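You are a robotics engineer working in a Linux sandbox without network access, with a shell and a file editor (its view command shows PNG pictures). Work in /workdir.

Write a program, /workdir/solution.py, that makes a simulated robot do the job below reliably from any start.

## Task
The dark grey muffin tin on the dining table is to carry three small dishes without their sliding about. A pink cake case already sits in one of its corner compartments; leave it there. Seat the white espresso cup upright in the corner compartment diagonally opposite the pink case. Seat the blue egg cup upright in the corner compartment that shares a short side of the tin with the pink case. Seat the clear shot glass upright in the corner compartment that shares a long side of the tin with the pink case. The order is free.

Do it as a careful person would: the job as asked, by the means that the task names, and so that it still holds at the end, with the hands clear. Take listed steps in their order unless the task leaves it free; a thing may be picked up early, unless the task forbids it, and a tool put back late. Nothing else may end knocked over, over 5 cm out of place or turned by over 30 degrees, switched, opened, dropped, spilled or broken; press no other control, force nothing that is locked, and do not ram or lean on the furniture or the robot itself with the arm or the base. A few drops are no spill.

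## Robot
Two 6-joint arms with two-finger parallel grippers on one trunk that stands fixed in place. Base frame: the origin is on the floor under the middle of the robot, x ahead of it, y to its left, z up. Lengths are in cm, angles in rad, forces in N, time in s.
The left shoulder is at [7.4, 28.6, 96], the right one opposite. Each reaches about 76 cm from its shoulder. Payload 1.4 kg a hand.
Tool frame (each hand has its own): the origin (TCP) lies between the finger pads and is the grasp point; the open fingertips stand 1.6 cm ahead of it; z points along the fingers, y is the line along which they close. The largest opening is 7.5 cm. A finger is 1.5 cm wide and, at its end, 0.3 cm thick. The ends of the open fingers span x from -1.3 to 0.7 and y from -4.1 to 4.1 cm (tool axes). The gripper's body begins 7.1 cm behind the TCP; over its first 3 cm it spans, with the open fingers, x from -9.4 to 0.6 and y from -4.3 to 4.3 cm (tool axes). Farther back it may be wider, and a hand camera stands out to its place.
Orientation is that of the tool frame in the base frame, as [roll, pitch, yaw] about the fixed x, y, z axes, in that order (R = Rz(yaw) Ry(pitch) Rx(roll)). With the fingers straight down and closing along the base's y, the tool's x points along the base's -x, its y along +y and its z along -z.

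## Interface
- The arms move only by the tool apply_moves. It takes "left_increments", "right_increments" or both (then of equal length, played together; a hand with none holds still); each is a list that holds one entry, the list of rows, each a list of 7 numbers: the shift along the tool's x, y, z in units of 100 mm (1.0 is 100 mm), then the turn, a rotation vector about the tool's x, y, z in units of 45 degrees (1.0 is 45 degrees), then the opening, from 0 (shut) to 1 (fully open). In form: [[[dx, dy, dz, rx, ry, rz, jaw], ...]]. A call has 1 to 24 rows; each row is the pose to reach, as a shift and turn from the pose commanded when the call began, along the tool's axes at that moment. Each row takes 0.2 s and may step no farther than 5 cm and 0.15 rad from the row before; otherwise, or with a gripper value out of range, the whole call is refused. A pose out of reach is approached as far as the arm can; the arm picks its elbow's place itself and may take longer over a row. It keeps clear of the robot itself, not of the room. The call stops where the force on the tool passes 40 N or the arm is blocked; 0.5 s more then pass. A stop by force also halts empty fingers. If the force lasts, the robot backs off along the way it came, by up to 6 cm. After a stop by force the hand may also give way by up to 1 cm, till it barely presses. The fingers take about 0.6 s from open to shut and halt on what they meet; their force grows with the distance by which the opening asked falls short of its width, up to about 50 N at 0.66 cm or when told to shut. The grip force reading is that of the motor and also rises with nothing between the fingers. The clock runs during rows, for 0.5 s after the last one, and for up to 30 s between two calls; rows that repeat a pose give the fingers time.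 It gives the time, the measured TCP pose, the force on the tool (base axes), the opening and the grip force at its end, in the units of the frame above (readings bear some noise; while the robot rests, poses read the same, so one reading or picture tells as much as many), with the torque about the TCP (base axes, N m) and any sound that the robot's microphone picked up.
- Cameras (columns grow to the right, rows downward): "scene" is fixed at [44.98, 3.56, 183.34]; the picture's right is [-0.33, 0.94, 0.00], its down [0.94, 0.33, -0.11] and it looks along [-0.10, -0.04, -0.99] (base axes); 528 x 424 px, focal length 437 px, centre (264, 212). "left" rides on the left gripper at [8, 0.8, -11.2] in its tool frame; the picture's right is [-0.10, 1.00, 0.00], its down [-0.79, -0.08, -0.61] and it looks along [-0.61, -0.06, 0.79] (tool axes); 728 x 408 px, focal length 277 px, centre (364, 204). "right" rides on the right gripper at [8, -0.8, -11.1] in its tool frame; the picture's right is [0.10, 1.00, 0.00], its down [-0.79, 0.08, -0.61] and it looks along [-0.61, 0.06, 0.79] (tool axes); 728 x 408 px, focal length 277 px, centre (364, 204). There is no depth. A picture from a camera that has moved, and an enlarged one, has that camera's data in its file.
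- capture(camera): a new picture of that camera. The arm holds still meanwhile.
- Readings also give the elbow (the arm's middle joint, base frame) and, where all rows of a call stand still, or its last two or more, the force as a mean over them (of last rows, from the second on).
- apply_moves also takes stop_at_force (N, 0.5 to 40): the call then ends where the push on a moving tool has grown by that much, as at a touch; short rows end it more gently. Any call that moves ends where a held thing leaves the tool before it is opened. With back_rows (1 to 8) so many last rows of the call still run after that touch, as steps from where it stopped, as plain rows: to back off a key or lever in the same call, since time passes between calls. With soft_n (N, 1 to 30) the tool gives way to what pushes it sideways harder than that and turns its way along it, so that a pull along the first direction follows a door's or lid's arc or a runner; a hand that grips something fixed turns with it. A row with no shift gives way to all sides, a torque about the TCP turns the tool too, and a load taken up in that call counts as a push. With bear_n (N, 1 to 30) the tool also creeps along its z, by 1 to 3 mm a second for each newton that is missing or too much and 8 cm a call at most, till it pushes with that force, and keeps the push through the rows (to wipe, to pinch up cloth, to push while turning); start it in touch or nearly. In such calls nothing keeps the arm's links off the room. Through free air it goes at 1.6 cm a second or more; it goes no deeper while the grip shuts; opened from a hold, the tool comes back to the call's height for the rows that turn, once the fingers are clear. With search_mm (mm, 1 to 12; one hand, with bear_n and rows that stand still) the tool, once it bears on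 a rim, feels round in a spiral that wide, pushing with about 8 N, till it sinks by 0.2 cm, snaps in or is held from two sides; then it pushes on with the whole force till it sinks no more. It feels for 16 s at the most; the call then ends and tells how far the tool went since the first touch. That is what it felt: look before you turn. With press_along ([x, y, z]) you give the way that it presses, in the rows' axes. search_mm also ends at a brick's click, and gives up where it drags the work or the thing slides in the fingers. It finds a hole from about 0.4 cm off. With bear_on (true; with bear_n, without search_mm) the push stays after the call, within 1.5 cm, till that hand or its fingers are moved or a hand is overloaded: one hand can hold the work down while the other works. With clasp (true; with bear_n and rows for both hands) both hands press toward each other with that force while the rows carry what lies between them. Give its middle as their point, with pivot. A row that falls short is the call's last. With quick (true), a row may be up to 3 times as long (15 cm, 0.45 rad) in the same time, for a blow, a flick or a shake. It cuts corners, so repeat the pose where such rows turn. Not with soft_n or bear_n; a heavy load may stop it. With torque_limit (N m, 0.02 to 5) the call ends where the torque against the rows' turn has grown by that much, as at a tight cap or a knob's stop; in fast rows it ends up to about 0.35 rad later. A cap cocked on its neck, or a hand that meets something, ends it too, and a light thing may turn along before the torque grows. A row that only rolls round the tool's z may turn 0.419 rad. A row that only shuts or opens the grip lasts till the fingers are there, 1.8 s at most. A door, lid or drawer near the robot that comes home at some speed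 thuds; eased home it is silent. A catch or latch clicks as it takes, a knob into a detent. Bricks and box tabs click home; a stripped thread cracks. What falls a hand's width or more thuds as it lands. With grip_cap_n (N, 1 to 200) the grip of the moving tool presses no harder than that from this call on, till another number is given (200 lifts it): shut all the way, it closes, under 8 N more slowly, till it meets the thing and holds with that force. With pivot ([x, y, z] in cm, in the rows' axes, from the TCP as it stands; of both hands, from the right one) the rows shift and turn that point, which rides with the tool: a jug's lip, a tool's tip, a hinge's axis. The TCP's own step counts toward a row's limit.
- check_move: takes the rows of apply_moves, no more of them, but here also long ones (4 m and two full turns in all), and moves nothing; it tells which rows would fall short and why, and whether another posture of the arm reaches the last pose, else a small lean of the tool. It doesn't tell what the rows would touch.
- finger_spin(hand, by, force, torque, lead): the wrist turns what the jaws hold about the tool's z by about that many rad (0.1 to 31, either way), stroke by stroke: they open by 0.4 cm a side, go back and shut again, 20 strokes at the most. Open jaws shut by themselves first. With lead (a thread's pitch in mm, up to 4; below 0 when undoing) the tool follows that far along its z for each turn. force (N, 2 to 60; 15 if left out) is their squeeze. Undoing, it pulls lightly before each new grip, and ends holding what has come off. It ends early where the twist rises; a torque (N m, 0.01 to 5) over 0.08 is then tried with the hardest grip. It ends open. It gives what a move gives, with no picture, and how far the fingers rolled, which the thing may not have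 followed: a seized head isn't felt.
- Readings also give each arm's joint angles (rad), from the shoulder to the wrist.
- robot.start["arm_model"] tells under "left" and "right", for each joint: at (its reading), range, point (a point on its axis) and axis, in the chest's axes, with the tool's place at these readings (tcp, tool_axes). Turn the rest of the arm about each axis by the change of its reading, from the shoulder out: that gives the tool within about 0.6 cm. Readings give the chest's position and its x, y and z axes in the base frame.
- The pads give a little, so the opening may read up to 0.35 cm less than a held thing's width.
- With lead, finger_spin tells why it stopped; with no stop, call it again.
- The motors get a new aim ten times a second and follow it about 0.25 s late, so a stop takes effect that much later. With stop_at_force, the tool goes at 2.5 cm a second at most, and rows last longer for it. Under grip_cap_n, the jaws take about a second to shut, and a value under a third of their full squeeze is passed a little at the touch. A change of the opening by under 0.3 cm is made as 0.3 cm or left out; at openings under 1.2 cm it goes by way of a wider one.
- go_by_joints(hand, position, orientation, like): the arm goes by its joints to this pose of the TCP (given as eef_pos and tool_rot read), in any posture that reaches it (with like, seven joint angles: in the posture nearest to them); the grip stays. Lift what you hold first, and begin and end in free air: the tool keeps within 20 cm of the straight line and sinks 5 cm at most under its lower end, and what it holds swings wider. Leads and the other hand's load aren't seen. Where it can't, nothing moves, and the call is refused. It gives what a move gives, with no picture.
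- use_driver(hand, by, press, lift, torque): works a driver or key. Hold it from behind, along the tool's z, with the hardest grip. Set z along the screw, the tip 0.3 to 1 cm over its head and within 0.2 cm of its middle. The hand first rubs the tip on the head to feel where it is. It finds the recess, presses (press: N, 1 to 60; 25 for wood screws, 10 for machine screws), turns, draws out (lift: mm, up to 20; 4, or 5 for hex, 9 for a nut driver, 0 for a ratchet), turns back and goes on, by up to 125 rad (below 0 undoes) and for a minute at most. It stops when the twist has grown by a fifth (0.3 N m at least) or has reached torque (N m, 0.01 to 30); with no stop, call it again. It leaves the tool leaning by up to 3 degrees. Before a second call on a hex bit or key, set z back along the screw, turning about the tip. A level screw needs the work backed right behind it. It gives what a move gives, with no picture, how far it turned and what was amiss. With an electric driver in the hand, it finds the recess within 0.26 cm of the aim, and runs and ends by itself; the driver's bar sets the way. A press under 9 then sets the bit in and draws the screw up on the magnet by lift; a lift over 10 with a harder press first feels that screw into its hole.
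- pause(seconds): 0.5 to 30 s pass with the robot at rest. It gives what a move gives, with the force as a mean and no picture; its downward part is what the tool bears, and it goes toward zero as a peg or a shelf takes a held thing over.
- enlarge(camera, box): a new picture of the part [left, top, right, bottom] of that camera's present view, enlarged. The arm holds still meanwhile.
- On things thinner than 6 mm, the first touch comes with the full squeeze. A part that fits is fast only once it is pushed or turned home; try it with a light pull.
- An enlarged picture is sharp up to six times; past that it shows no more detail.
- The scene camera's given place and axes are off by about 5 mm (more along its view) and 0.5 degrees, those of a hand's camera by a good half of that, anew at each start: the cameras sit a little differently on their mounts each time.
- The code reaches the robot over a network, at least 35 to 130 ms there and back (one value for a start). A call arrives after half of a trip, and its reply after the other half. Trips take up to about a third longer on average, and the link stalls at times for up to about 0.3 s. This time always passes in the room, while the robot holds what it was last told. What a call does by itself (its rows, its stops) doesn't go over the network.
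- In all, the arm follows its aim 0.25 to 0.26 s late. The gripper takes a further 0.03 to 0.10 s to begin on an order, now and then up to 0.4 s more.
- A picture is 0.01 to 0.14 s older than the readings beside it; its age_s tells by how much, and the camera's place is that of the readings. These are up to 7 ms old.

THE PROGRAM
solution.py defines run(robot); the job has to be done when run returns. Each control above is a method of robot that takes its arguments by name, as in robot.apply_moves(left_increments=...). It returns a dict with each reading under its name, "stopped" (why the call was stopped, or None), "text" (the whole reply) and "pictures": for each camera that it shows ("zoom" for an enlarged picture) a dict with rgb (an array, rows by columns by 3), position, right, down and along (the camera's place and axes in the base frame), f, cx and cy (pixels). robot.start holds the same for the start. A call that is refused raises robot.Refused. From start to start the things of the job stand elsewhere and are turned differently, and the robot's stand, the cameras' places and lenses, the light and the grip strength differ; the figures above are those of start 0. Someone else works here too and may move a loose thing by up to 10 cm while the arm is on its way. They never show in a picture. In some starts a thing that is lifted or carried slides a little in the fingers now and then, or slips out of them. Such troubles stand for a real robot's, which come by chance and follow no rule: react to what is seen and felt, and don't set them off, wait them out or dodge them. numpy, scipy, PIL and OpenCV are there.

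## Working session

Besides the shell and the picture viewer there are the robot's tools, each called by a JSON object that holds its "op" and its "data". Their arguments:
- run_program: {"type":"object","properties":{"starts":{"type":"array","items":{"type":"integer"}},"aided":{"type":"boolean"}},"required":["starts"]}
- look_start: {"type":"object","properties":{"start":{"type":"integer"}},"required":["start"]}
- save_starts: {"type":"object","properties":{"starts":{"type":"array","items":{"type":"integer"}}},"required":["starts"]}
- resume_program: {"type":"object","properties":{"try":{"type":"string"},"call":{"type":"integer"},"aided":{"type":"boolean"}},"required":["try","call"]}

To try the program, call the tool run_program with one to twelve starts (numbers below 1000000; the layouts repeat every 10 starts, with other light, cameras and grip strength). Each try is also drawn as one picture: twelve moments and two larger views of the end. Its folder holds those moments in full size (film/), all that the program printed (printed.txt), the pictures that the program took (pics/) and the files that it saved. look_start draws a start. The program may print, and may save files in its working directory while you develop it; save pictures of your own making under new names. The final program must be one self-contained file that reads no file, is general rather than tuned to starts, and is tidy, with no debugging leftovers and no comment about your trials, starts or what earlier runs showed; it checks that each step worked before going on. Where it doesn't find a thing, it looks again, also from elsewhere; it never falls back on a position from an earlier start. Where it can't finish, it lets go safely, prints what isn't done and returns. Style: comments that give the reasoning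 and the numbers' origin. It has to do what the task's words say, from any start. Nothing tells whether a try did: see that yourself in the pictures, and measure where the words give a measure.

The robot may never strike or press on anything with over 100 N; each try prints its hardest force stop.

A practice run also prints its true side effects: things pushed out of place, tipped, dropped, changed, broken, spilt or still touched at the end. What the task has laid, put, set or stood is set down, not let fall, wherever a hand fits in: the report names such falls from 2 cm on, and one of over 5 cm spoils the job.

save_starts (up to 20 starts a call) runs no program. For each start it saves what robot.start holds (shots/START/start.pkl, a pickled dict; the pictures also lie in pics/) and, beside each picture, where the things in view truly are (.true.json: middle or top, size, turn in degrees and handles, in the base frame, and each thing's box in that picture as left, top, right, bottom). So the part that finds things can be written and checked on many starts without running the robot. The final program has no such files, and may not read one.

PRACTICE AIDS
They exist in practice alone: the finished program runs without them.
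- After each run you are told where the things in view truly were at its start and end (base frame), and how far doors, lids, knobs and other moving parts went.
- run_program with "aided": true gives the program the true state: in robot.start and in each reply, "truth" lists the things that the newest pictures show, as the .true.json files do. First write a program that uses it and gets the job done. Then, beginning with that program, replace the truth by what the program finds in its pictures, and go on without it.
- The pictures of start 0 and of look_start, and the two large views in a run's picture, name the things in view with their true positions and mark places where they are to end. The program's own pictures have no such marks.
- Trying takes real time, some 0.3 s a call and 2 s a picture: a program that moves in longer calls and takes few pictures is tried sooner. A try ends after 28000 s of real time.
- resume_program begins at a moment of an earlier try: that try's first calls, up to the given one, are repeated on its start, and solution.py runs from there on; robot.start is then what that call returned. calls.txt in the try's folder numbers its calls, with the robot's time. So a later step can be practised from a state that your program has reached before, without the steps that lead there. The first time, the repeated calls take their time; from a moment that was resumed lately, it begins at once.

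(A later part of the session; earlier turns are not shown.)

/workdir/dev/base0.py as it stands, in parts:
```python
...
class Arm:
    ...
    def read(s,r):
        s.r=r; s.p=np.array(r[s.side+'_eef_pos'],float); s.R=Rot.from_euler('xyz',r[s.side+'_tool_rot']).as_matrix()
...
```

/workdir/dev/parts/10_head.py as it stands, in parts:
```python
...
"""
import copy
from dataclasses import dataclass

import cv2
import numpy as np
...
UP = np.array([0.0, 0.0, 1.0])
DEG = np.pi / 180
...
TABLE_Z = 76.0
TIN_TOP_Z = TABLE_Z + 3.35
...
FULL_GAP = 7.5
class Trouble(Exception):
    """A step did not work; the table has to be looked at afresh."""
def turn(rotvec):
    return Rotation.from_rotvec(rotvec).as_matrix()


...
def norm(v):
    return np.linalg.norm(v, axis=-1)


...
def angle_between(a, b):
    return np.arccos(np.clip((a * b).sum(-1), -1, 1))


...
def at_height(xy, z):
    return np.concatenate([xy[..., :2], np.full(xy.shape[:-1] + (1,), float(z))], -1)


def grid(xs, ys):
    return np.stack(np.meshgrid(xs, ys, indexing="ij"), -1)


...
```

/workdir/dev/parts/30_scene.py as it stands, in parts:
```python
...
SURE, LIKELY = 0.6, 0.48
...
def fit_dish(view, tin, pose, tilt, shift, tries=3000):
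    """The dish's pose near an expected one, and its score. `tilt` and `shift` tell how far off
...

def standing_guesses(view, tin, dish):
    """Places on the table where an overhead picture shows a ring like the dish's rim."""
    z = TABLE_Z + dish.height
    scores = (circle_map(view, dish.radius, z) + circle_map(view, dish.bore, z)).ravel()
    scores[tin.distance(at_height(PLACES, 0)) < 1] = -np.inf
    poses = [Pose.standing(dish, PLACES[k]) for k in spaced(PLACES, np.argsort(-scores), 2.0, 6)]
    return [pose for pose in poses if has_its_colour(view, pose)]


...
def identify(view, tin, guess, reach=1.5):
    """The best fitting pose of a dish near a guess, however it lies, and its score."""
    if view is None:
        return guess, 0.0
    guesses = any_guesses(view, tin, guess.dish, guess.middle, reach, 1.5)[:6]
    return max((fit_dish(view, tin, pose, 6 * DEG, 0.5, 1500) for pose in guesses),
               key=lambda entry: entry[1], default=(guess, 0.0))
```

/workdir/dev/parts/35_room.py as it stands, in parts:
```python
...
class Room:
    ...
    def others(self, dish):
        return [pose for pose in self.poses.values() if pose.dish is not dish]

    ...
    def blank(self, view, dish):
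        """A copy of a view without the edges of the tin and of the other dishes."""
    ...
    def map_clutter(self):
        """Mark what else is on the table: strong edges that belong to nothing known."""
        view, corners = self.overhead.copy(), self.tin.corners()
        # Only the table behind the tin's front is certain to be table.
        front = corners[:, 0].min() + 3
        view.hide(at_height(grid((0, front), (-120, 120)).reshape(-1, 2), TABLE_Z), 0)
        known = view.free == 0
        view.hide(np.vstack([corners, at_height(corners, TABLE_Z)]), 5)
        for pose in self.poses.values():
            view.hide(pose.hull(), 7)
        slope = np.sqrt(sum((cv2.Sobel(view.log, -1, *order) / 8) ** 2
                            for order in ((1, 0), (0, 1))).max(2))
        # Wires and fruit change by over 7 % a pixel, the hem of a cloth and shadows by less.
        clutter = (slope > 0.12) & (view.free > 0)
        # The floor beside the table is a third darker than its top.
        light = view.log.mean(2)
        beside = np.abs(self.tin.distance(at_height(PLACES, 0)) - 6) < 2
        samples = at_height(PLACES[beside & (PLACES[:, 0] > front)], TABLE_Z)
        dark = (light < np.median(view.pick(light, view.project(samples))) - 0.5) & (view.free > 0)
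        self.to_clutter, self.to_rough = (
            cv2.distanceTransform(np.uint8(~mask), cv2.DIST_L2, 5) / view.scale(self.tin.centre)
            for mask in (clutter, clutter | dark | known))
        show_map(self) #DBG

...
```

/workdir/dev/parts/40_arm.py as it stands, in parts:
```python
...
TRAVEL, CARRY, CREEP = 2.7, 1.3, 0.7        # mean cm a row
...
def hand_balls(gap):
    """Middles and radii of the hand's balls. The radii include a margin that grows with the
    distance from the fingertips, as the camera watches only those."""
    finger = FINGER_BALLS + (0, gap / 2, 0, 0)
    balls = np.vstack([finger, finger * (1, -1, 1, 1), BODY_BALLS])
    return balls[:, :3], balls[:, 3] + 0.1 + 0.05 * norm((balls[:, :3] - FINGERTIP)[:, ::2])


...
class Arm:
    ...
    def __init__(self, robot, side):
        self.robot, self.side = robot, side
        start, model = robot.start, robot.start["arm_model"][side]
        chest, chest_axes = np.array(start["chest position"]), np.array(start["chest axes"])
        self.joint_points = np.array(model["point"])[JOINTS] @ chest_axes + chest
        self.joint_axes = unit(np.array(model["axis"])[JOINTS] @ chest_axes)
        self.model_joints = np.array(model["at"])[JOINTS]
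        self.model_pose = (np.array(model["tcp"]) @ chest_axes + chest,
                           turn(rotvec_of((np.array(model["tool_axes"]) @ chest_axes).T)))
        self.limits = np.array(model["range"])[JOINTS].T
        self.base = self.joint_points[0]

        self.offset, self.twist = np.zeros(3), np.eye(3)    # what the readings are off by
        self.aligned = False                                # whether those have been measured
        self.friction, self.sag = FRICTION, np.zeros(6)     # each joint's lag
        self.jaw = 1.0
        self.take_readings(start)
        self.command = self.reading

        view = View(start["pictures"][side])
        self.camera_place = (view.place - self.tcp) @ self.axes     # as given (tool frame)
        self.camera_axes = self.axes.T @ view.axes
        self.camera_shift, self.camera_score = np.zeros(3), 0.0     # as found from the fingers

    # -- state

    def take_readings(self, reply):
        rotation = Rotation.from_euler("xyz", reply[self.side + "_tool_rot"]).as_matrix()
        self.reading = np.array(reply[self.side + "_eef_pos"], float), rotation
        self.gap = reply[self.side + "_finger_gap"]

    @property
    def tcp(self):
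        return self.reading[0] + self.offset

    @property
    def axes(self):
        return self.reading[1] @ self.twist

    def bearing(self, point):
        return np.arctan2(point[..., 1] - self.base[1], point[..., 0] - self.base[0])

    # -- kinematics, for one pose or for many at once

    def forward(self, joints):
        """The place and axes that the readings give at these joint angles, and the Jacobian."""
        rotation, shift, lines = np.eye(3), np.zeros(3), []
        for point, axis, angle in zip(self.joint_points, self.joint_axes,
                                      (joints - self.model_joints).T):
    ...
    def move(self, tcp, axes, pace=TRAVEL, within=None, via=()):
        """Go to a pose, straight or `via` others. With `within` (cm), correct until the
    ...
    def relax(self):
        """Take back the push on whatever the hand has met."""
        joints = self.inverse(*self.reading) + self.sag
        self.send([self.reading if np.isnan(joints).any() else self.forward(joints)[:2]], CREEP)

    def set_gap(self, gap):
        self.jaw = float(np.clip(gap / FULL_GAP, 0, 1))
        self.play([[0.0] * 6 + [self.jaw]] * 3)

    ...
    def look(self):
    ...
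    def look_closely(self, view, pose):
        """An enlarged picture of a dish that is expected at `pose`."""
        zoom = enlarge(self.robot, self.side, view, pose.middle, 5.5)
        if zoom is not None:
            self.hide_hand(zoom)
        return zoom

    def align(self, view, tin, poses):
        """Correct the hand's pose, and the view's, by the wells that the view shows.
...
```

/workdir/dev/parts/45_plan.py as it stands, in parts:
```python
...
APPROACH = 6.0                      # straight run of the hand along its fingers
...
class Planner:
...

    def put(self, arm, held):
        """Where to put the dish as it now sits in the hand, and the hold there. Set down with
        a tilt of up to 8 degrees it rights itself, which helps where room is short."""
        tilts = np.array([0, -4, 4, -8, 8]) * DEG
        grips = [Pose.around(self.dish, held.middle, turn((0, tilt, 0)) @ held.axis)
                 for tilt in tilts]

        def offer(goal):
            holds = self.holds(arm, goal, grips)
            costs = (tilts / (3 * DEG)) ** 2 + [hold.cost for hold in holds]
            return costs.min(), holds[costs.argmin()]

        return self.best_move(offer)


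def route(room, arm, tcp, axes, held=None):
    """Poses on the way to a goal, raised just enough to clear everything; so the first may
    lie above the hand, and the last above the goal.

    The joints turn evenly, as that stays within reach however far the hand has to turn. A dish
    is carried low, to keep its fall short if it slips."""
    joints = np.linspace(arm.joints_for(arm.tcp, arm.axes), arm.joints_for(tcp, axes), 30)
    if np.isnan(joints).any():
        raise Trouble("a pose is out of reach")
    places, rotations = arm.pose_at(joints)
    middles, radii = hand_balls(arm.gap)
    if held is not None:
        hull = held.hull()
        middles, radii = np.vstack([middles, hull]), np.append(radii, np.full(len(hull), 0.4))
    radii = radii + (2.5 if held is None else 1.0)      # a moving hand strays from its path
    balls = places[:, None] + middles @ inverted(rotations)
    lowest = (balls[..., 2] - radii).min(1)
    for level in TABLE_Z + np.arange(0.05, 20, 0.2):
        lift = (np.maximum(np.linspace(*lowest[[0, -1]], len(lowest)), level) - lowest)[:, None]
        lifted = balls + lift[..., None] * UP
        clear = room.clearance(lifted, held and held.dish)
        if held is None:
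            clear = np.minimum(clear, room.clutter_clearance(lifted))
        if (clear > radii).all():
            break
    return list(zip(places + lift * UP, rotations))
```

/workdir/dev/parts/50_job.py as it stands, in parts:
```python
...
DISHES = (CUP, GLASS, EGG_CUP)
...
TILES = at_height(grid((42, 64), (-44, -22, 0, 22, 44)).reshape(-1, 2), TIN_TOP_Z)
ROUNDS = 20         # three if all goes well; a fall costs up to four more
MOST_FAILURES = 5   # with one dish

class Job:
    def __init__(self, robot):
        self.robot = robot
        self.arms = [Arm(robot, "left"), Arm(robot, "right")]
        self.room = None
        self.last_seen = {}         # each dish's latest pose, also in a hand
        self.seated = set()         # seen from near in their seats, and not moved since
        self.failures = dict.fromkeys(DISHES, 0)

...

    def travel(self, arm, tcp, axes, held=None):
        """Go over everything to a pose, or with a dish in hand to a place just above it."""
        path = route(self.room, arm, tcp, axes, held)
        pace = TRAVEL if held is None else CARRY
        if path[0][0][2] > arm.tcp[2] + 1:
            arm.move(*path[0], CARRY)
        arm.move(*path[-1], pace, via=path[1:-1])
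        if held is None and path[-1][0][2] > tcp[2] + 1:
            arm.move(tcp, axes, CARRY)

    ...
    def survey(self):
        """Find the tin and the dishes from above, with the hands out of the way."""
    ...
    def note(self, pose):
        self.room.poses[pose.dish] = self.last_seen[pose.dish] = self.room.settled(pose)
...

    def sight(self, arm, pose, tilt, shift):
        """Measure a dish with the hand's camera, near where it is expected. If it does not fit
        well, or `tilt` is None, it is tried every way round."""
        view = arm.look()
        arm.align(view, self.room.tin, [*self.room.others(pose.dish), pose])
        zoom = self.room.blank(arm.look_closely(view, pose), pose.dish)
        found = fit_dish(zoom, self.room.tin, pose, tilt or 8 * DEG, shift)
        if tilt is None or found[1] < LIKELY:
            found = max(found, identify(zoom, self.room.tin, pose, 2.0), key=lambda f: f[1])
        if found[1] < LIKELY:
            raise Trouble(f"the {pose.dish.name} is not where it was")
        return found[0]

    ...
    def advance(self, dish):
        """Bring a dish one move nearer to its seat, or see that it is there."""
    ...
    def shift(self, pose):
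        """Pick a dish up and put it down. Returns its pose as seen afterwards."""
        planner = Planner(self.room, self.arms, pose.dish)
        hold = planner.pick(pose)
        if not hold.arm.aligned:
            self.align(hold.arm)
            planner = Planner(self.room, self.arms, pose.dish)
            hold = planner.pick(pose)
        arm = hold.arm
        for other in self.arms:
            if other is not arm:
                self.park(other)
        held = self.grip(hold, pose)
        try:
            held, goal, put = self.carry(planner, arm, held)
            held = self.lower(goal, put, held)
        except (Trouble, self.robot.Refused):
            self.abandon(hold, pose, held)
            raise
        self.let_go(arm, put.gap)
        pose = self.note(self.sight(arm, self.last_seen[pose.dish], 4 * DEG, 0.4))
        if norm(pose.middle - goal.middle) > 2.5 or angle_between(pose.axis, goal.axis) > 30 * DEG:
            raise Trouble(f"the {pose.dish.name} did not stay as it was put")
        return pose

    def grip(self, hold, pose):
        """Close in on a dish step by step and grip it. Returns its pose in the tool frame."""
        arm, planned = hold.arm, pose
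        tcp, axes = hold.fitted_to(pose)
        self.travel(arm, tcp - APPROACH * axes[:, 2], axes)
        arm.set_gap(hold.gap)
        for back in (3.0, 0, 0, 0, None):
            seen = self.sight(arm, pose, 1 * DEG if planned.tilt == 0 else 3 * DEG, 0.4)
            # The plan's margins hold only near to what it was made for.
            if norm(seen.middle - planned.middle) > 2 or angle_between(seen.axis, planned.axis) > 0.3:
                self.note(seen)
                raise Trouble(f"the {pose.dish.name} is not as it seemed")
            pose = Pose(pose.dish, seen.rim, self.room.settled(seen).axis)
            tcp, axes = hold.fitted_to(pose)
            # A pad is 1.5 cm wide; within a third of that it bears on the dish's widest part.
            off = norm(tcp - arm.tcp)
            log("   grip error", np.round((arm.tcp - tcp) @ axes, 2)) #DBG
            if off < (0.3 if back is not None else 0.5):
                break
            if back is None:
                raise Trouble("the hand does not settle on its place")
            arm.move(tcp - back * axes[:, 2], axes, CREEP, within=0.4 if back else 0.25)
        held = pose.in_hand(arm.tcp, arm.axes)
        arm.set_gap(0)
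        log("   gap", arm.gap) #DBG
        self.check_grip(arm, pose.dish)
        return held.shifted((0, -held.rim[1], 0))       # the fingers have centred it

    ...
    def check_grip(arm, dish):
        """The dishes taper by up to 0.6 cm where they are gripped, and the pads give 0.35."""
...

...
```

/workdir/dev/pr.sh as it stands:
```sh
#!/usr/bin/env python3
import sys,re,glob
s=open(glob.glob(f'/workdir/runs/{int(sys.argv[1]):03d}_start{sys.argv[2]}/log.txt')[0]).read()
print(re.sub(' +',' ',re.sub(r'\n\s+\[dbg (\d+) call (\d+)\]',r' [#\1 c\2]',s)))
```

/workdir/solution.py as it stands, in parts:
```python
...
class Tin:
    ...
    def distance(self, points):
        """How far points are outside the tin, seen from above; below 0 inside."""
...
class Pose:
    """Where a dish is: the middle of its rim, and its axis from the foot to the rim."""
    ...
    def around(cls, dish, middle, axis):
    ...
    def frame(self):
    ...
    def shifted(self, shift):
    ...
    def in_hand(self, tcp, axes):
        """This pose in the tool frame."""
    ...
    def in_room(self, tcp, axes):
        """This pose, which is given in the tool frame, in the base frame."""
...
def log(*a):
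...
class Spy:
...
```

View /workdir/v/a.png

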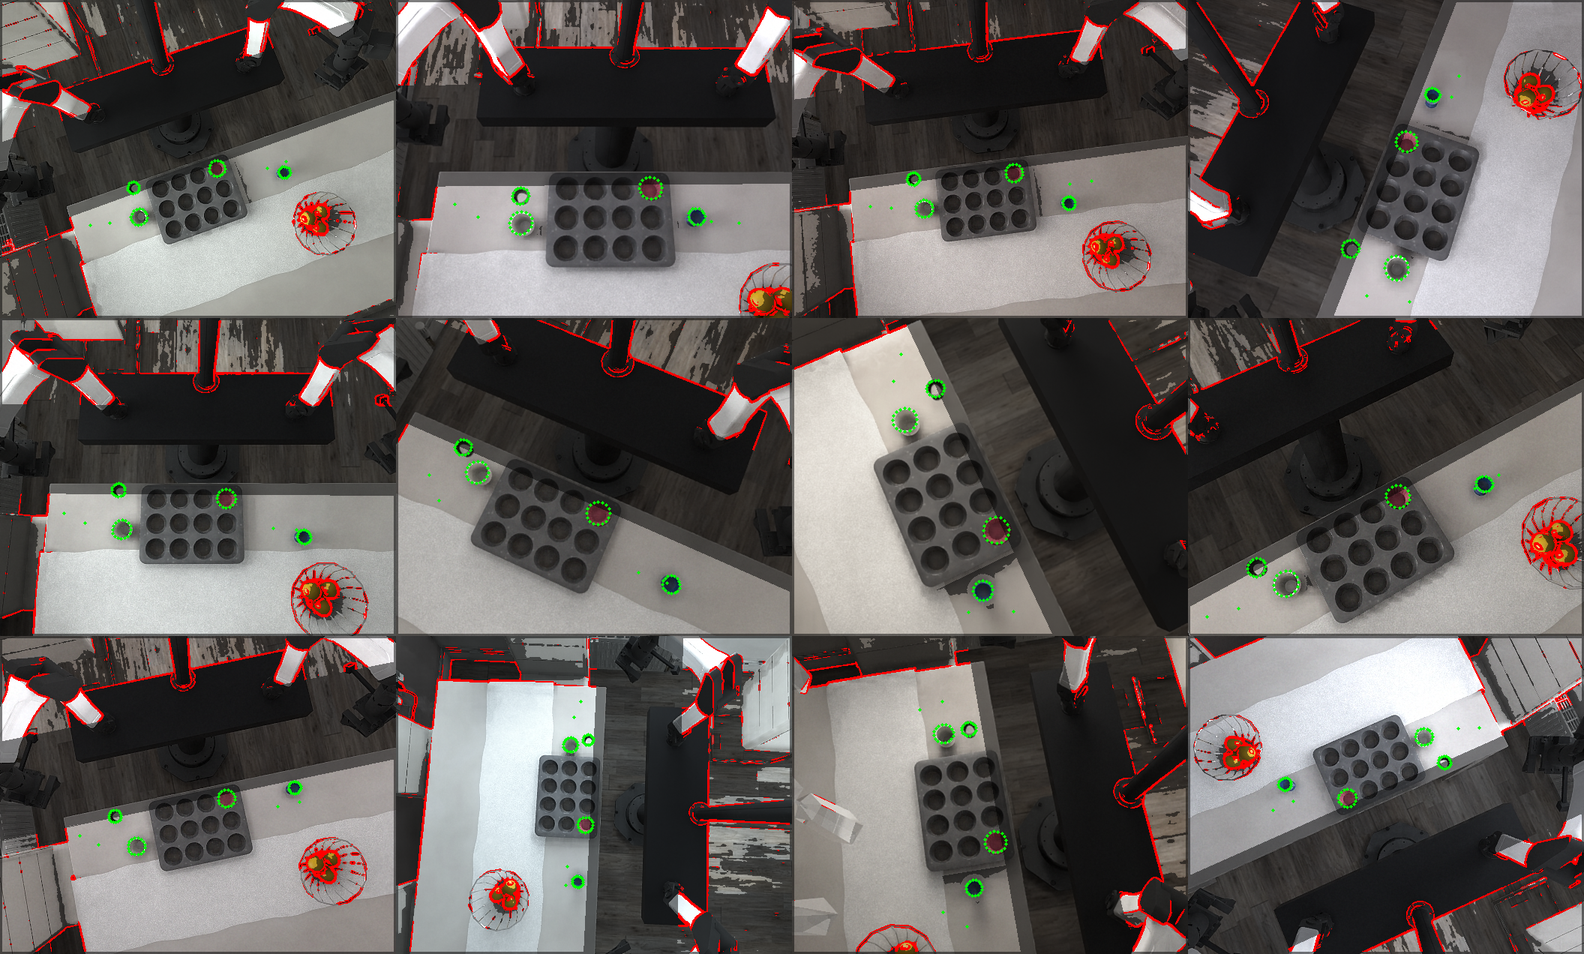

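```bash
cd /workdir; grep -h STOPPED runs/*/log.txt | sort | uniq -c | sort -rn | head; python3 - <<'E'
p='dev/parts/35_room.py'; s=open(p).read()
s=s.replace("slope > 0.12","slope > 0.11").replace("over 7 % a pixel","over 11 % a pixel")
s=s.replace("grid((0, front), (-120, 120))","grid((-100, front), (-150, 150))")
s=s.replace("# The floor beside the table is a third darker than its top.","# The floor beside the table is less than 60 % as light as its top; shadows are lighter.")
open(p,'w').write(s)

p='dev/parts/40_arm.py'; s=open(p).read()
s=s.replace("""        self.jaw = 1.0
        self.take""","""        self.jaw = 1.0
        self.held = None                                    # a dish's pose in the tool frame
        self.take""")
s=s.replace("""    def bearing(self, point):""","""    @property
    def load(self):
        \"\"\"Where the held dish is in the room.\"\"\"
        return self.held.in_room(self.tcp, self.axes)

    def grips(self, dish):
        \"\"\"Whether the gap fits the dish. It tapers by up to 0.6 cm, and the pads give 0.35.\"\"\"
        return -1.1 < self.gap - 2 * dish.radius < 0.5

    def bearing(self, point):""")
open(p,'w').write(s)

p='dev/parts/45_plan.py'; s=open(p).read()
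s=s.replace("""    def put(self, arm, held):
""","""    def put(self, arm):
""").replace("""        grips = [Pose.around(self.dish, held.middle, turn((0, tilt, 0)) @ held.axis)""","""        grips = [Pose.around(self.dish, arm.held.middle, turn((0, tilt, 0)) @ arm.held.axis)""")
s=s.replace("def route(room, arm, tcp, axes, held=None):","def route(room, arm, tcp, axes):")
s=s.replace("""    middles, radii = hand_balls(arm.gap)
    if held is not None:""","""    middles, radii = hand_balls(arm.gap)
    held = arm.held
    if held is not None:""")
open(p,'w').write(s)

p='dev/parts/10_head.py'; s=open(p).read()
s=s.replace("import copy\nfrom dataclasses","import copy\nfrom collections import Counter\nfrom contextlib import suppress\nfrom dataclasses")
open(p,'w').write(s)

p='dev/parts/50_job.py'; s=open(p).read()
s=s.replace("""ROUNDS = 20         # three if all goes well; a fall costs up to four more
MOST_FAILURES = 5   # with one dish""","""ROUNDS = 30         # four if all goes well; a fall costs up to four more
MOST_FAILURES = 6   # with one dish, or with the survey""")
s=s.replace("self.failures = dict.fromkeys(DISHES, 0)","self.failures = Counter()   # by dish; None stands for the survey")
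s=s.replace('''    def travel(self, arm, tcp, axes, held=None):
        """Go over everything to a pose, or with a dish in hand to a place just above it."""
        path = route(self.room, arm, tcp, axes, held)
        pace = TRAVEL if held is None else CARRY
        if path[0][0][2] > arm.tcp[2] + 1:
            arm.move(*path[0], CARRY)
        arm.move(*path[-1], pace, via=path[1:-1])
        if held is None and path''','''    def travel(self, arm, tcp, axes):
        """Go over everything to a pose, or with a dish in hand to a place just above it."""
        path = route(self.room, arm, tcp, axes)
        if path[0][0][2] > arm.tcp[2] + 1:
            arm.move(*path[0], CARRY)
        arm.move(*path[-1], TRAVEL if arm.held is None else CARRY, via=path[1:-1])
        if arm.held is None and path''')
i=s.index("        held = self.grip(hold, pose)\n"); j=s.index("    def grip(self")
s=s[:i]+'''        self.grip(hold, pose)
        try:
            goal, put = self.carry(planner, arm)
            self.set_down(goal, put)
        except (Trouble, self.robot.Refused):
            self.put_back(pose, hold)
            raise
        pose = self.note(self.sight(arm, self.last_seen[pose.dish], 4 * DEG, 0.4))
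        if norm(pose.middle - goal.middle) > 2.5 or angle_between(pose.axis, goal.axis) > 0.5:
            raise Trouble(f"the {pose.dish.name} did not stay as it was put")
        return pose

'''+s[j:]
s=s.replace("Close in on a dish step by step and grip it. Returns its pose in the tool frame.","Close in on a dish step by step and grip it.")
i=s.index("        self.check_grip(arm, pose.dish)\n        return held")
s=s[:i]+'''        if not arm.grips(pose.dish):
            self.let_go(arm, hold.gap)
            raise Trouble(f"the fingers have missed the {pose.dish.name}")
        arm.held = held.shifted((0, -held.rim[1], 0))       # the fingers have centred it

    def watch(self, arm):
        """Measure the dish in the hand, as it may slide there. Returns whether the tin was seen
        too, and so the hand's place is sure."""
        dish, tin = arm.held.dish, self.room.tin
        if not arm.grips(dish):
            raise Trouble(f"the {dish.name} has slipped")
        view = arm.look()
        sure = arm.align(view, tin, [*self.room.others(dish), arm.load])
        zoom = self.room.blank(arm.look_closely(view, arm.load), dish)
        found = fit_dish(zoom, tin, arm.load, 3 * DEG, 0.3)
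        if found[1] < SURE:
            found = best_of([found, fit_dish(zoom, tin, arm.load, 12 * DEG, 0.5, 8000)])
        if found[1] > LIKELY:
            arm.held = found[0].in_hand(arm.tcp, arm.axes)
        log("   held", np.round(arm.held.rim, 2), np.round(arm.held.axis, 2)) #DBG
        return sure

    def carry(self, planner, arm):
        """Lift the dish and take it over its goal. Returns the goal and the hold there."""
        goal, put = planner.put(arm)
        arm.move(*route(self.room, arm, put.tcp, put.axes)[0], CARRY)
        self.watch(arm)
        for _ in range(3):
            before = arm.held.axis
            goal, put = planner.put(arm)
            self.travel(arm, put.tcp, put.axes)
            if not self.watch(arm) and self.room.tin.distance(goal.middle) < 0:
                raise Trouble("the tin is not where it was")
            if angle_between(before, arm.held.axis) < 3 * DEG:
                break
        return goal, put

    def set_down(self, goal, hold):
        """Lower the dish, steering by what the camera sees of it and of the tin, and let go
        once it is seen to be down."""
        arm = hold.arm
        # The arm gives 1 cm to 5 N, so aiming a little too low is a light touch. Away from the
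        # tin the hand's height is less sure.
        if self.room.tin.distance(goal.middle) < 0:
            heights, near = (TIN_TOP_Z + 0.7 - goal.bottom, 1.0, -0.25), 0.4
        else:
            heights, near = (1.0, -0.6), 0.8
        for _ in range(3):
            for height in heights:
                dish = arm.held.in_room(np.zeros(3), hold.axes)
                tcp = at_height(goal.foot - dish.foot, goal.bottom - dish.bottom + height)
                arm.move(tcp, hold.axes, CREEP, within=0.3 if height > 0 else None)
                self.watch(arm)
            log("   down", np.round(arm.load.foot - goal.foot, 2)) #DBG
            if arm.load.bottom < goal.bottom + near:
                self.let_go(arm, hold.gap)
                return
        raise Trouble(f"the {goal.dish.name} does not go down")

    def forget_load(self, arm):
        if arm.held is not None:
            self.last_seen[arm.held.dish], arm.held = arm.load, None

    def let_go(self, arm, gap):
        """Open the fingers and draw the hand back along them."""
        arm.relax()
        self.forget_load(arm)
        arm.set_gap(gap)
        arm.move(arm.tcp - APPROACH * arm.axes[:, 2], arm.axes, CARRY)
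        arm.set_gap(FULL_GAP)

    def put_back(self, pose, hold):
        """End a move that has gone wrong: if the dish is still in the hand, return it."""
        arm = hold.arm
        if arm.held is not None:
            arm.set_gap(0)      # gives the fingers time to shut, if the dish is gone
            if arm.grips(pose.dish):
                self.travel(arm, hold.tcp, hold.axes)
                self.watch(arm)
                self.set_down(pose, hold)

    def free_hands(self):
        """Leave the hands open and above everything. A dish that could not even be put back is
        lowered onto whatever is under it, so that it does not fall."""
        for arm in self.arms:
            if arm.held is not None and arm.grips(arm.held.dish):
                with suppress(Trouble, self.robot.Refused):
                    floor = TIN_TOP_Z if self.room.tin.distance(arm.load.middle) < 1 else TABLE_Z
                    arm.move(arm.tcp + min(floor - arm.load.bottom, 0) * UP, arm.axes, CREEP)
                with suppress(Trouble, self.robot.Refused):
                    self.let_go(arm, FULL_GAP)
            self.forget_load(arm)
            with suppress(Trouble, self.robot.Refused):
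                if arm.tcp[2] < 87:     # the fingertips may be among the dishes
                    arm.move(arm.tcp - APPROACH * arm.axes[:, 2], arm.axes, CARRY)
                if arm.jaw < 1:
                    arm.set_gap(FULL_GAP)

    def next_dish(self):
        """The dish to work on; after a failure the others get their turn first."""
        left = [dish for dish in DISHES
                if dish not in self.seated and self.failures[dish] < MOST_FAILURES]
        return min(left, key=lambda dish: self.failures[dish], default=None)


def run(robot):
    robot = Spy(robot) #DBG
    job = Job(robot)
    for _ in range(ROUNDS):
        dish = None
        try:
            job.survey()
            dish = job.next_dish()
            if dish is None:
                break
            job.advance(dish)
        except (Trouble, robot.Refused) as trouble:
            print(f"Starting afresh, as {trouble}.")
            log("TROUBLE", trouble) #DBG
            job.failures[dish] += 1
            job.free_hands()
        if job.failures[None] >= MOST_FAILURES:
            break
    for dish in DISHES:
        if dish not in job.seated:
            print(f"Not done: the {dish.name} was not seen upright in its compartment.")


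'''
s=s.replace("found = max(found, identify(zoom, self.room.tin, pose, 2.0), key=lambda f: f[1])","found = best_of([found, identify(zoom, self.room.tin, pose, 2.0)])")
open(p,'w').write(s)

p='dev/parts/30_scene.py'; s=open(p).read()
s=s.replace('''def standing_guesses(''','''def best_of(found):
    """The best of some (pose, score) pairs."""
    return max(found, key=lambda pair: pair[1])


def standing_guesses(''')
s=s.replace('''    return max((fit_dish(view, tin, pose, 6 * DEG, 0.5, 1500) for pose in guesses),
               key=lambda entry: entry[1], default=(guess, 0.0))''','''    return best_of([(guess, 0.0), *(fit_dish(view, tin, pose, 6 * DEG, 0.5, 1500) for pose in guesses)])''')
open(p,'w').write(s)
E
dev/build.sh; python3 -m pyflakes solution.py 2>&1 | head
```

```text
      1       STOPPED stopped in row 7 (left hand): the held thing left the tool; the commanded pose is now the measured one c87 3.06 7.5
      1       STOPPED stopped in row 5 (right hand): the held thing left the tool; the commanded pose is now the measured one c49 7.5 0.64
      1       STOPPED stopped in row 10 (left hand): the held thing left the tool; the commanded pose is now the measured one c85 3.04 7.5
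1617 solution.py
python3.13: No module named pyflakes
```

{"op": "run_program", "data": {"starts": [1], "aided": true}}

```text
start 1: the program ran to its end; ended at 745 s after 454 calls; force stops 0; side effects: none; picture: runs/011_start1/film.png
truly, at the start (base frame, cm): espresso cup middle [46.0, -29.0, 78.8], turned -90.0 degrees; muffin tin top [52.3, -17.0, 76.5], turned -90.0 degrees; egg cup middle [44.1, 19.1, 78.4], turned 95.0 degrees; muffin tin top [52.3, 7.0, 76.5], turned -90.0 degrees; shot glass middle [38.1, -30.1, 78.8], turned -90.0 degrees; muffin tin top [35.7, -17.0, 76.4], turned -90.0 degrees; cake case middle [35.7, 7.0, 78.1], turned -90.0 degrees; muffin tin middle [44.0, -5.0, 77.7], turned -90.0 degrees
truly, at the end (base frame, cm): espresso cup middle [52.3, -17.0, 79.9], turned -57.0 degrees; muffin tin top [52.4, -17.0, 76.5], turned -90.0 degrees; egg cup middle [44.1, 19.1, 78.4], turned 95.0 degrees; muffin tin top [52.3, 7.0, 76.5], turned -90.0 degrees; shot glass middle [35.6, -17.0, 79.2], turned -76.0 degrees; muffin tin top [35.7, -17.0, 76.4], turned -90.0 degrees; lemon middle [65.3, 39.5, 79.7], turned -86.0 degrees
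Starting afresh, as the espresso cup is not where it was.
Starting afresh, as the egg cup is not where it was.
Starting afresh, as the egg cup is not where it was.
Starting afresh, as the egg cup is not where it was.
Starting afresh, as the egg cup is not where it was.
Starting afresh, as the egg cup is not where it was.
Starting afresh, as no way to move the shot glass is within reach.
Starting afresh, as no way to move the shot glass is within reach.
Starting afresh, as the egg cup is not where it was.
Not done: the egg cup was not seen upright in its compartment.
```

```bash
cd /workdir; dev/pr.sh 11 1 | cut -c1-170 | head -150
```

```text
 TRUTH espresso cup [46.0, -29.0, 78.8] tilt 0 c0
 TRUTH egg cup [44.1, 19.1, 78.4] tilt 0 c0
 TRUTH shot glass [38.1, -30.1, 78.8] tilt 0 c0
 TRUTH cake case [35.7, 7.0, 78.1] tilt 0 c0
 TRUTH muffin tin [44.0, -5.0, 77.7] tilt 0 c0
 move left [23.4 50.7 98. ] miss [-0.18 -0.38 -0.15] gap 7.49
SURVEY tin [42.03 -5.99 79.35] [0.001 1. 0. ]
 fit egg cup 0.94 NO n96 at [42.21 18.26 79.27] moved [-0. -0.1 0.9] tilt 2 hd 115 [#0 c3]
 fit egg cup 0.22 n82 at [41.58 18.53 78.59] moved [ 0.1 -0.4 0.1] tilt 92 hd 23 [#1 c3]
 fit egg cup 0.19 n84 at [42.47 18.89 78.26] moved [ 0. -0.2 -0.1] tilt 89 hd -31 [#2 c3]
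 fit egg cup 0.15 n82 at [42.42 19.51 78.58] moved [-0.1 -0.5 0.2] tilt 91 hd 177 [#3 c3]
 fit egg cup 0.64 NO n96 at [42.29 18.13 77.83] moved [-0.7 -0.2 -0.6] tilt 177 hd -16 [#4 c3]
 fit egg cup 0.22 n154 at [42.22 18.56 78.1 ] moved [ 0.1 -0.1 -0.2] tilt 87 hd -130 [#5 c3]
 fit egg cup 0.22 n86 at [42.44 18.89 78.31] moved [-0.5 -0.5 -0.1] tilt 90 hd -31 [#6 c3]
 fit egg cup 0.63 NO n96 at [42.24 18.15 78.16] moved [-0.1 -0.1 -0.2] tilt 179 hd -20 [#7 c8]
 fit egg cup 0.22 n86 at [41.26 18.36 78.83] moved [-0.3 -0.8 0.3] tilt 94 hd 20 [#8 c8]
 fit egg cup 0.23 n82 at [42.35 18.74 78. ] moved [-0.5 -0.7 -0.2] tilt 86 hd -38 [#9 c8]
 fit egg cup 0.22 n88 at [42.87 18.58 78.69] moved [ 0.2 -0.4 0. ] tilt 97 hd 175 [#10 c8]
 fit egg cup 0.20 n82 at [42.34 18.53 78.16] moved [ 0.1 0.1 -0.1] tilt 88 hd -129 [#11 c8]
 fit egg cup 0.17 n82 at [41.28 18.12 78.28] moved [-0.1 -0.1 -0. ] tilt 88 hd -63 [#12 c8]
 fit egg cup 0.22 n84 at [42.36 18.71 77.85] moved [-0.7 -0.1 -0.4] tilt 86 hd -39 [#13 c8]
 fit egg cup 0.95 NO n96 at [42.2 18.26 79.24] moved [-0.2 0.1 0.8] tilt 2 hd 112 [#14 c9]
 fit egg cup 0.22 n82 at [41.62 18.49 78.35] moved [-0.1 -0.1 -0.1] tilt 91 hd 25 [#15 c9]
 fit egg cup 0.25 n82 at [42.09 18.46 78.09] moved [-0.1 -0.2 -0.2] tilt 87 hd -36 [#16 c9]
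 fit egg cup 0.19 n88 at [42.83 18.13 78.75] moved [ 0.2 -1.1 0.1] tilt 97 hd 171 [#17 c9]
 fit egg cup 0.24 n82 at [42.63 18.1 78.34] moved [ 0.4 -0.4 -0.1] tilt 91 hd -128 [#18 c9]
 fit egg cup 0.21 n82 at [42.65 19.54 78.24] moved [-0. -0.1 -0.1] tilt 89 hd -22 [#19 c9]
 fit egg cup 0.26 n157 at [42.31 18.69 77.89] moved [-0.7 -0.1 -0.3] tilt 86 hd -38 [#20 c9]
 fit espresso cup 0.92 n141 at [ 43.96 -29.82 79.53] moved [-0.3 0.4 0.8] tilt 1 hd 20 [#21 c14]
 fit shot glass 0.63 n149 at [ 36.03 -31.33 78.81] moved [-0.1 -0.8 0.1] tilt 2 hd 64 [#22 c15] [#23 c15]
ADVANCE espresso cup
 move right [36.7 -9.6 93.1] miss [0.08 0.21 0.01] gap 7.49
 fingers 0.64 [ 0.19 -0.1 0.11]
 align right 0.85 n252 rot [ 2.6 -1.5 1.4] shift [1.67 1.86 0.1 ] [#24 c17]
 move right [ 42.1 -29.8 89.6] miss [-0.18 0.08 -0.26] gap 7.49
 fingers 0.82 [ 0.17 -0.12 0.17]
 align right 0.85 n192 rot [-0.1 -0. -0.2] shift [ 0.35 -0.88 0.07] [#25 c19]
 fit espresso cup 0.86 n139 at [ 44.02 -29.95 78.76] moved [ 0. -0.2 0. ] tilt 0 hd -23 [#26 c20]
 PLAN stage 0 cost 0.1 goal [ 50.3 -18. 79.9] tilt 0 right grip [-0.3 0. -0.4] pitch 10 z [ 0.17 -0. -0.98] y [0. 1. 0.] gap 7.7
 TRUTH espresso cup [42.5, -37.5, 78.8] tilt 0 c21
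 move right [ 42.7 -30. 87. ] miss [-0.1 -0.06 -0.1 ] gap 7.49
 fingers 0.84 [ 0.18 -0.12 0.14]
 align right 0.84 n168 rot [-0.1 -0. 0. ] shift [ 0. -0.1 0.04] [#27 c23]
 fit espresso cup 0.08 n138 at [ 43.7 -28.71 78.18] moved [-0.3 1.2 -0.6] tilt 1 hd -92 [#28 c24]
 fit espresso cup 0.19 n75 at [ 44.55 -27.71 78.71] moved [ 0.3 0.5 -0.1] tilt 84 hd 105 [#29 c24]
 fit espresso cup 0.20 n150 at [ 43.41 -32.22 79.42] moved [-0. -0.3 0.3] tilt 90 hd -160 [#30 c24]
 fit espresso cup 0.10 n137 at [ 43.49 -28.17 78.41] moved [ 0.2 -0.2 -0.4] tilt 6 hd -142 [#31 c24]
 fit espresso cup 0.19 n82 at [ 44.81 -27.95 78.23] moved [-0. 0.2 -0.5] tilt 172 hd 12 [#32 c24]
 fit espresso cup 0.13 n152 at [ 43.79 -28.07 79.3 ] moved [-1. 0. 0.2] tilt 90 hd -96 [#33 c24]
 fit espresso cup 0.13 n78 at [ 44.81 -27.41 78.79] moved [-0. 0.5 -0.2] tilt 88 hd -69 [#34 c24]
TROUBLE the espresso cup is not where it was
 move right [ 41.6 -29.9 92.8] miss [ 0.08 0.03 -0.09] gap 7.49
 move right [ 23.3 -50.7 98. ] miss [-0.25 0.43 -0.3 ] gap 7.49
SURVEY tin [42.03 -5.98 79.35] [0.001 1. 0. ]
 fit espresso cup 0.10 n140 at [ 42.55 -30.98 78.77] moved [-1.5 -0.9 0. ] tilt 2 hd 90 [#35 c28]
 fit espresso cup 0.24 n154 at [ 45.59 -31.55 79.05] moved [ 0.3 -0.3 0.1] tilt 85 hd -166 [#36 c28]
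 fit espresso cup 0.23 n153 at [ 45.23 -31.37 79.59] moved [-0.1 -1.1 0.5] tilt 89 hd -174 [#37 c28]
 fit espresso cup 0.22 n80 at [ 42. -32.22 78.95] moved [-0.5 -0.7 0.2] tilt 82 hd -18 [#38 c28]
 fit espresso cup 0.23 n153 at [ 45.15 -30.54 79.64] moved [ 0.1 -1.3 0.5] tilt 89 hd -175 [#39 c28]
 fit espresso cup 0.10 n140 at [ 42.35 -31.24 78.82] moved [-0.3 -0.2 0.1] tilt 6 hd 109 [#40 c28]
 fit espresso cup 0.22 n78 at [ 40.83 -32.71 79.38] moved [-1.4 -1.3 0.3] tilt 88 hd -104 [#41 c28]
 fit shot glass 0.65 n149 at [ 36.01 -31.53 78.24] moved [-0. -0.1 -0.5] tilt 4 hd 76 [#42 c29]
 fit egg cup 0.94 NO n96 at [42.21 18.26 79.28] moved [-0. -0.1 0.9] tilt 1 hd 114 [#43 c30]
 fit egg cup 0.22 n86 at [41.29 18.41 78.69] moved [-0.1 -0.6 0.1] tilt 94 hd 20 [#44 c30]
 fit egg cup 0.19 n82 at [42.48 19.13 78.06] moved [-0. 0. -0.2] tilt 88 hd -33 [#45 c30]
 fit egg cup 0.22 NO n84 at [42.77 18.02 78.44] moved [ 0.3 -0.1 -0.2] tilt 95 hd 176 [#46 c30]
 fit egg cup 0.23 n154 at [42.47 19.47 78.27] moved [ 0.1 -0.1 -0.2] tilt 91 hd 166 [#47 c30]
 fit egg cup 0.23 n156 at [42.11 18.56 78.04] moved [ 0. -0.1 -0.2] tilt 86 hd -119 [#48 c30]
 fit egg cup 0.20 NO n82 at [42.52 18.34 77.98] moved [-0.4 0.5 -0.3] tilt 88 hd -144 [#49 c30]
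 fit egg cup 0.65 NO n96 at [42.28 18.15 78.11] moved [-0.1 -0.1 -0.3] tilt 179 hd -34 [#50 c35]
 fit egg cup 0.15 n82 at [41.61 19.74 78.29] moved [ 0. 0.6 -0.1] tilt 89 hd 19 [#51 c35]
 fit egg cup 0.20 n82 at [42.84 18.88 78.59] moved [ 0.2 -0.2 0.1] tilt 92 hd 168 [#52 c35]
 fit egg cup 0.27 n158 at [42.89 19.44 78.18] moved [ 0.3 0.3 -0. ] tilt 86 hd -29 [#53 c35]
 fit egg cup 0.23 NO n86 at [42.74 18.48 78.48] moved [ 0.2 0.3 -0. ] tilt 93 hd -136 [#54 c35]
 fit egg cup 0.19 n157 at [42.47 18.74 78.17] moved [-0.8 -0.3 0. ] tilt 84 hd -46 [#55 c35]
 fit egg cup 0.28 NO n158 at [40.35 18.62 78.37] moved [-0.7 0.1 0.2] tilt 86 hd -94 [#56 c35]
 fit egg cup 0.94 NO n96 at [42.22 18.26 79.22] moved [-0.2 0.1 0.8] tilt 1 hd 110 [#57 c36]
 fit egg cup 0.19 n82 at [41.36 18.91 78.14] moved [-0.1 -0.5 -0.2] tilt 89 hd 13 [#58 c36]
 fit egg cup 0.22 n82 at [42.18 18.58 78.24] moved [-0.2 -0.3 -0. ] tilt 87 hd -41 [#59 c36]
 fit egg cup 0.30 n154 at [42.87 18.98 78.24] moved [ 0.2 -0.4 -0.2] tilt 91 hd 175 [#60 c36]
 fit egg cup 0.19 n82 at [42.31 18.99 78.39] moved [-0.5 -0.8 0.1] tilt 87 hd -28 [#61 c36]
 fit egg cup 0.18 n86 at [41.29 18.35 78.41] moved [ 0. -0.1 0. ] tilt 90 hd -70 [#62 c36]
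 fit egg cup 0.21 n82 at [41.88 18.23 78.38] moved [-0.1 0. 0. ] tilt 88 hd -12 [#63 c36]
 fit espresso cup 0.94 n141 at [ 40.5 -38.31 79.59] moved [-0. 0.4 0.8] tilt 1 hd 17 [#64 c42] [#65 c42]
ADVANCE shot glass
 move right [ 34.1 -31.3 89.6] miss [-0.04 0.01 -0.25] gap 7.49
 fingers 0.87 [ 0.19 -0.12 0.12]
 align right 0.83 n228 rot [-0.1 0.1 0.2] shift [-0.08 0.16 -0.04] [#66 c44]
 fit shot glass 0.74 n148 at [ 36.2 -31.02 78.78] moved [0.2 0.3 0. ] tilt 0 hd -24 [#67 c45]
 PLAN stage 0 cost 0.0 goal [ 33.7 -18. 79.2] tilt 0 right grip [-0.2 0. -0.4] pitch 0 z [ 0. 0. -1.] y [0. 1. 0.] gap 6.1
 move right [ 36. -31. 87.1] miss [-0.06 -0.03 0.01] gap 7.49
 align right 0.85 n210 rot [-0. -0. -0.1] shift [-0.05 0.03 -0.1 ] [#68 c48]
 fit shot glass 0.78 n147 at [ 36.17 -31.01 78.78] moved [-0. 0. 0.] tilt 0 hd -42 [#69 c49]
 grip error [-0.09 -0.14 -6.11]
 move right [ 36. -31. 84.1] miss [-0.13 -0.02 -0.06] gap 6.0
 align right 0.87 n165 rot [ 0.1 -0. -0.2] shift [-0. -0.1 -0.03] [#70 c51]
 fit shot glass 0.77 n147 at [ 36.18 -31.02 78.79] moved [ 0. -0. 0.] tilt 0 hd -37 [#71 c52]
 grip error [ 0.14 0.09 -2.95]
 move right [ 36. -31. 81.1] miss [0.04 0.05 0.04] gap 6.0
 align right 0.87 n150 rot [-0. 0. -0.1] shift [ 0.01 -0.12 -0.05] [#72 c54]
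 fit shot glass 0.75 n148 at [ 36.19 -31.01 78.79] moved [0. 0. 0.] tilt 0 hd -30 [#73 c55]
 grip error [-0.04 0.13 -0.08]
 TRUTH shot glass [38.1, -30.0, 78.8] tilt 0 c56
 gap 4.45
 PLAN stage 0 cost 0.0 goal [ 33.7 -18. 79.2] tilt 0 right grip [-0.2 0. -0.3] pitch -0 z [-0. 0. -1.] y [-0.26 0.97 0. ] gap 6.1
 TRUTH shot glass [38.2, -30.0, 83.6] tilt 0 c57
 move right [ 36.1 -30.8 86. ] miss [0.09 0.03 0.02] gap 4.45
 align right 0.85 n197 rot [ 0. -0. 0.1] shift [-0.02 0.08 0.09] [#74 c58]
 fit shot glass 0.75 n106 at [ 36.43 -30.89 83.56] moved [ 0. -0. 0.] tilt 1 hd -123 [#75 c59]
 held [-0.19 -0. -0.35] [ 0.01 -0.01 -1. ]
 PLAN stage 0 cost 0.0 goal [ 33.7 -18. 79.2] tilt 0 right grip [-0.2 -0. -0.4] pitch -1 z [-0.01 -0.02 -1. ] y [-0.26 0.97 -0.01] gap 6.1
 TRUTH shot glass [35.6, -17.8, 83.7] tilt 2 c60
 move right [ 33.5 -18. 86. ] miss [-0.1 -0.08 -0.05] gap 4.45
 align right 0.86 n109 rot [0.4 0.4 0.2] shift [-0.17 0.61 -0.15] [#76 c61]
 fit shot glass 0.62 n107 at [ 33.79 -18.72 83.7 ] moved [ 0. 0.1 -0. ] tilt 4 hd 62 [#77 c62]
 held [-0.27 0.11 -0.34] [-0.03 0.03 -1. ]
 PLAN stage 0 cost 0.0 goal [ 33.7 -18. 79.2] tilt 0 right grip [-0.3 0.1 -0.3] pitch 1 z [ 0.02 0.03 -1. ] y [-0.26 0.97 0.03] gap 6.1
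 TRUTH shot glass [35.4, -17.2, 82.7] tilt 1 c63
 move right [ 33.5 -18.1 85.4] miss [-0.02 -0.08 -0.21] gap 4.45
 align right 0.85 n100 rot [ 0.2 -0.1 -0.1] shift [ 0.12 -0.05 0.08] [#78 c64]
 fit shot glass 0.71 n103 at [ 33.63 -18.09 82.7 ] moved [-0.1 -0.1 0. ] tilt 2 hd -140 [#79 c65]
 held [-0.19 0.01 -0.35] [ 0.02 -0. -1. ]
 TRUTH shot glass [35.3, -17.1, 82.7] tilt 2 c66
 move right [ 33.3 -18.2 85.3] miss [-0.03 0.07 -0.12] gap 4.45
 align right 0.83 n101 rot [-0. -0. -0.] shift [ 0.03 -0.02 0. ] [#80 c67]
 fit shot glass 0.62 n104 at [ 33.75 -17.94 82.54] moved [ 0.3 0.2 -0.2] tilt 1 hd 117 [#81 c68]
 held [-0.48 0.13 -0.15] [-0.02 0.05 -1. ]
 TRUTH shot glass [35.2, -17.1, 80.2] tilt 2 c69
 move right [ 33.2 -18.1 82.8] miss [-0.12 -0.09 -0.23] gap 4.45
 align right 0.83 n85 rot [ 0. 0.3 -0. ] shift [-0.04 -0.02 -0.08] [#82 c70]
 fit shot glass 0.72 n102 at [ 33.46 -18.04 80.19] moved [-0. -0.1 0.1] tilt 2 hd -20 [#83 c71]
 held [-0.43 0.03 -0.27] [-0.05 0.01 -1. ]
 TRUTH shot glass [35.5, -17.1, 79.2] tilt 2 c72
 move right [ 33.5 -18.2 81.5] miss [-0. 0.07 0.2 ] gap 4.45
 TRUTH cake case [35.7, 7.0, 78.2] tilt 0 c73
 align right 0.84 n82 rot [-0.1 -0.1 0. ] shift [0.04 0.01 0.01] [#84 c73]
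 fit shot glass 0.68 n106 at [ 33.69 -17.93 79.25] moved [-0.1 0.1 0.1] tilt 1 hd 26 [#85 c74]
 held [-0.33 0.13 -0.36] [-0.04 0.03 -1. ]
 down [-0.08 0.02 0.05]
 TRUTH shot glass [35.6, -17.1, 79.3] tilt 2 c75
 TRUTH shot glass [35.6, -17.0, 79.2] tilt 0 c76
 move right [ 33.5 -18.2 87.8] miss [-0.01 -0.09 0.11] gap 6.04
 fingers 0.81 [ 0.2 -0.12 0.08]
 align right 0.84 n151 rot [-0.2 -0.2 0. ] shift [-0.02 -0.02 0.08] [#86 c79]
 fit shot glass 0.77 n131 at [ 33.59 -17.98 79.34] moved [-0.1 -0.1 0. ] tilt 0 hd -136 [#87 c80]
 move right [ 23.3 -50.7 98. ] miss [ 0.04 -0.1 0.32] gap 7.49
SURVEY tin [42.03 -5.98 79.35] [0.001 1. 0. ]
 fit espresso cup 0.94 n141 at [ 40.5 -38.31 79.59] moved [0. 0. 0.8] tilt 1 hd 19 [#88 c83]
 fit shot glass 0.66 n149 at [ 33.51 -18.02 79.15] moved [-0.1 -0. -0.2] tilt 0 hd 105 [#89 c84]
 fit egg cup 0.94 NO n96 at [42.21 18.26 79.29] moved [-0. -0.1 0.9] tilt 2 hd 114 [#90 c85]
```

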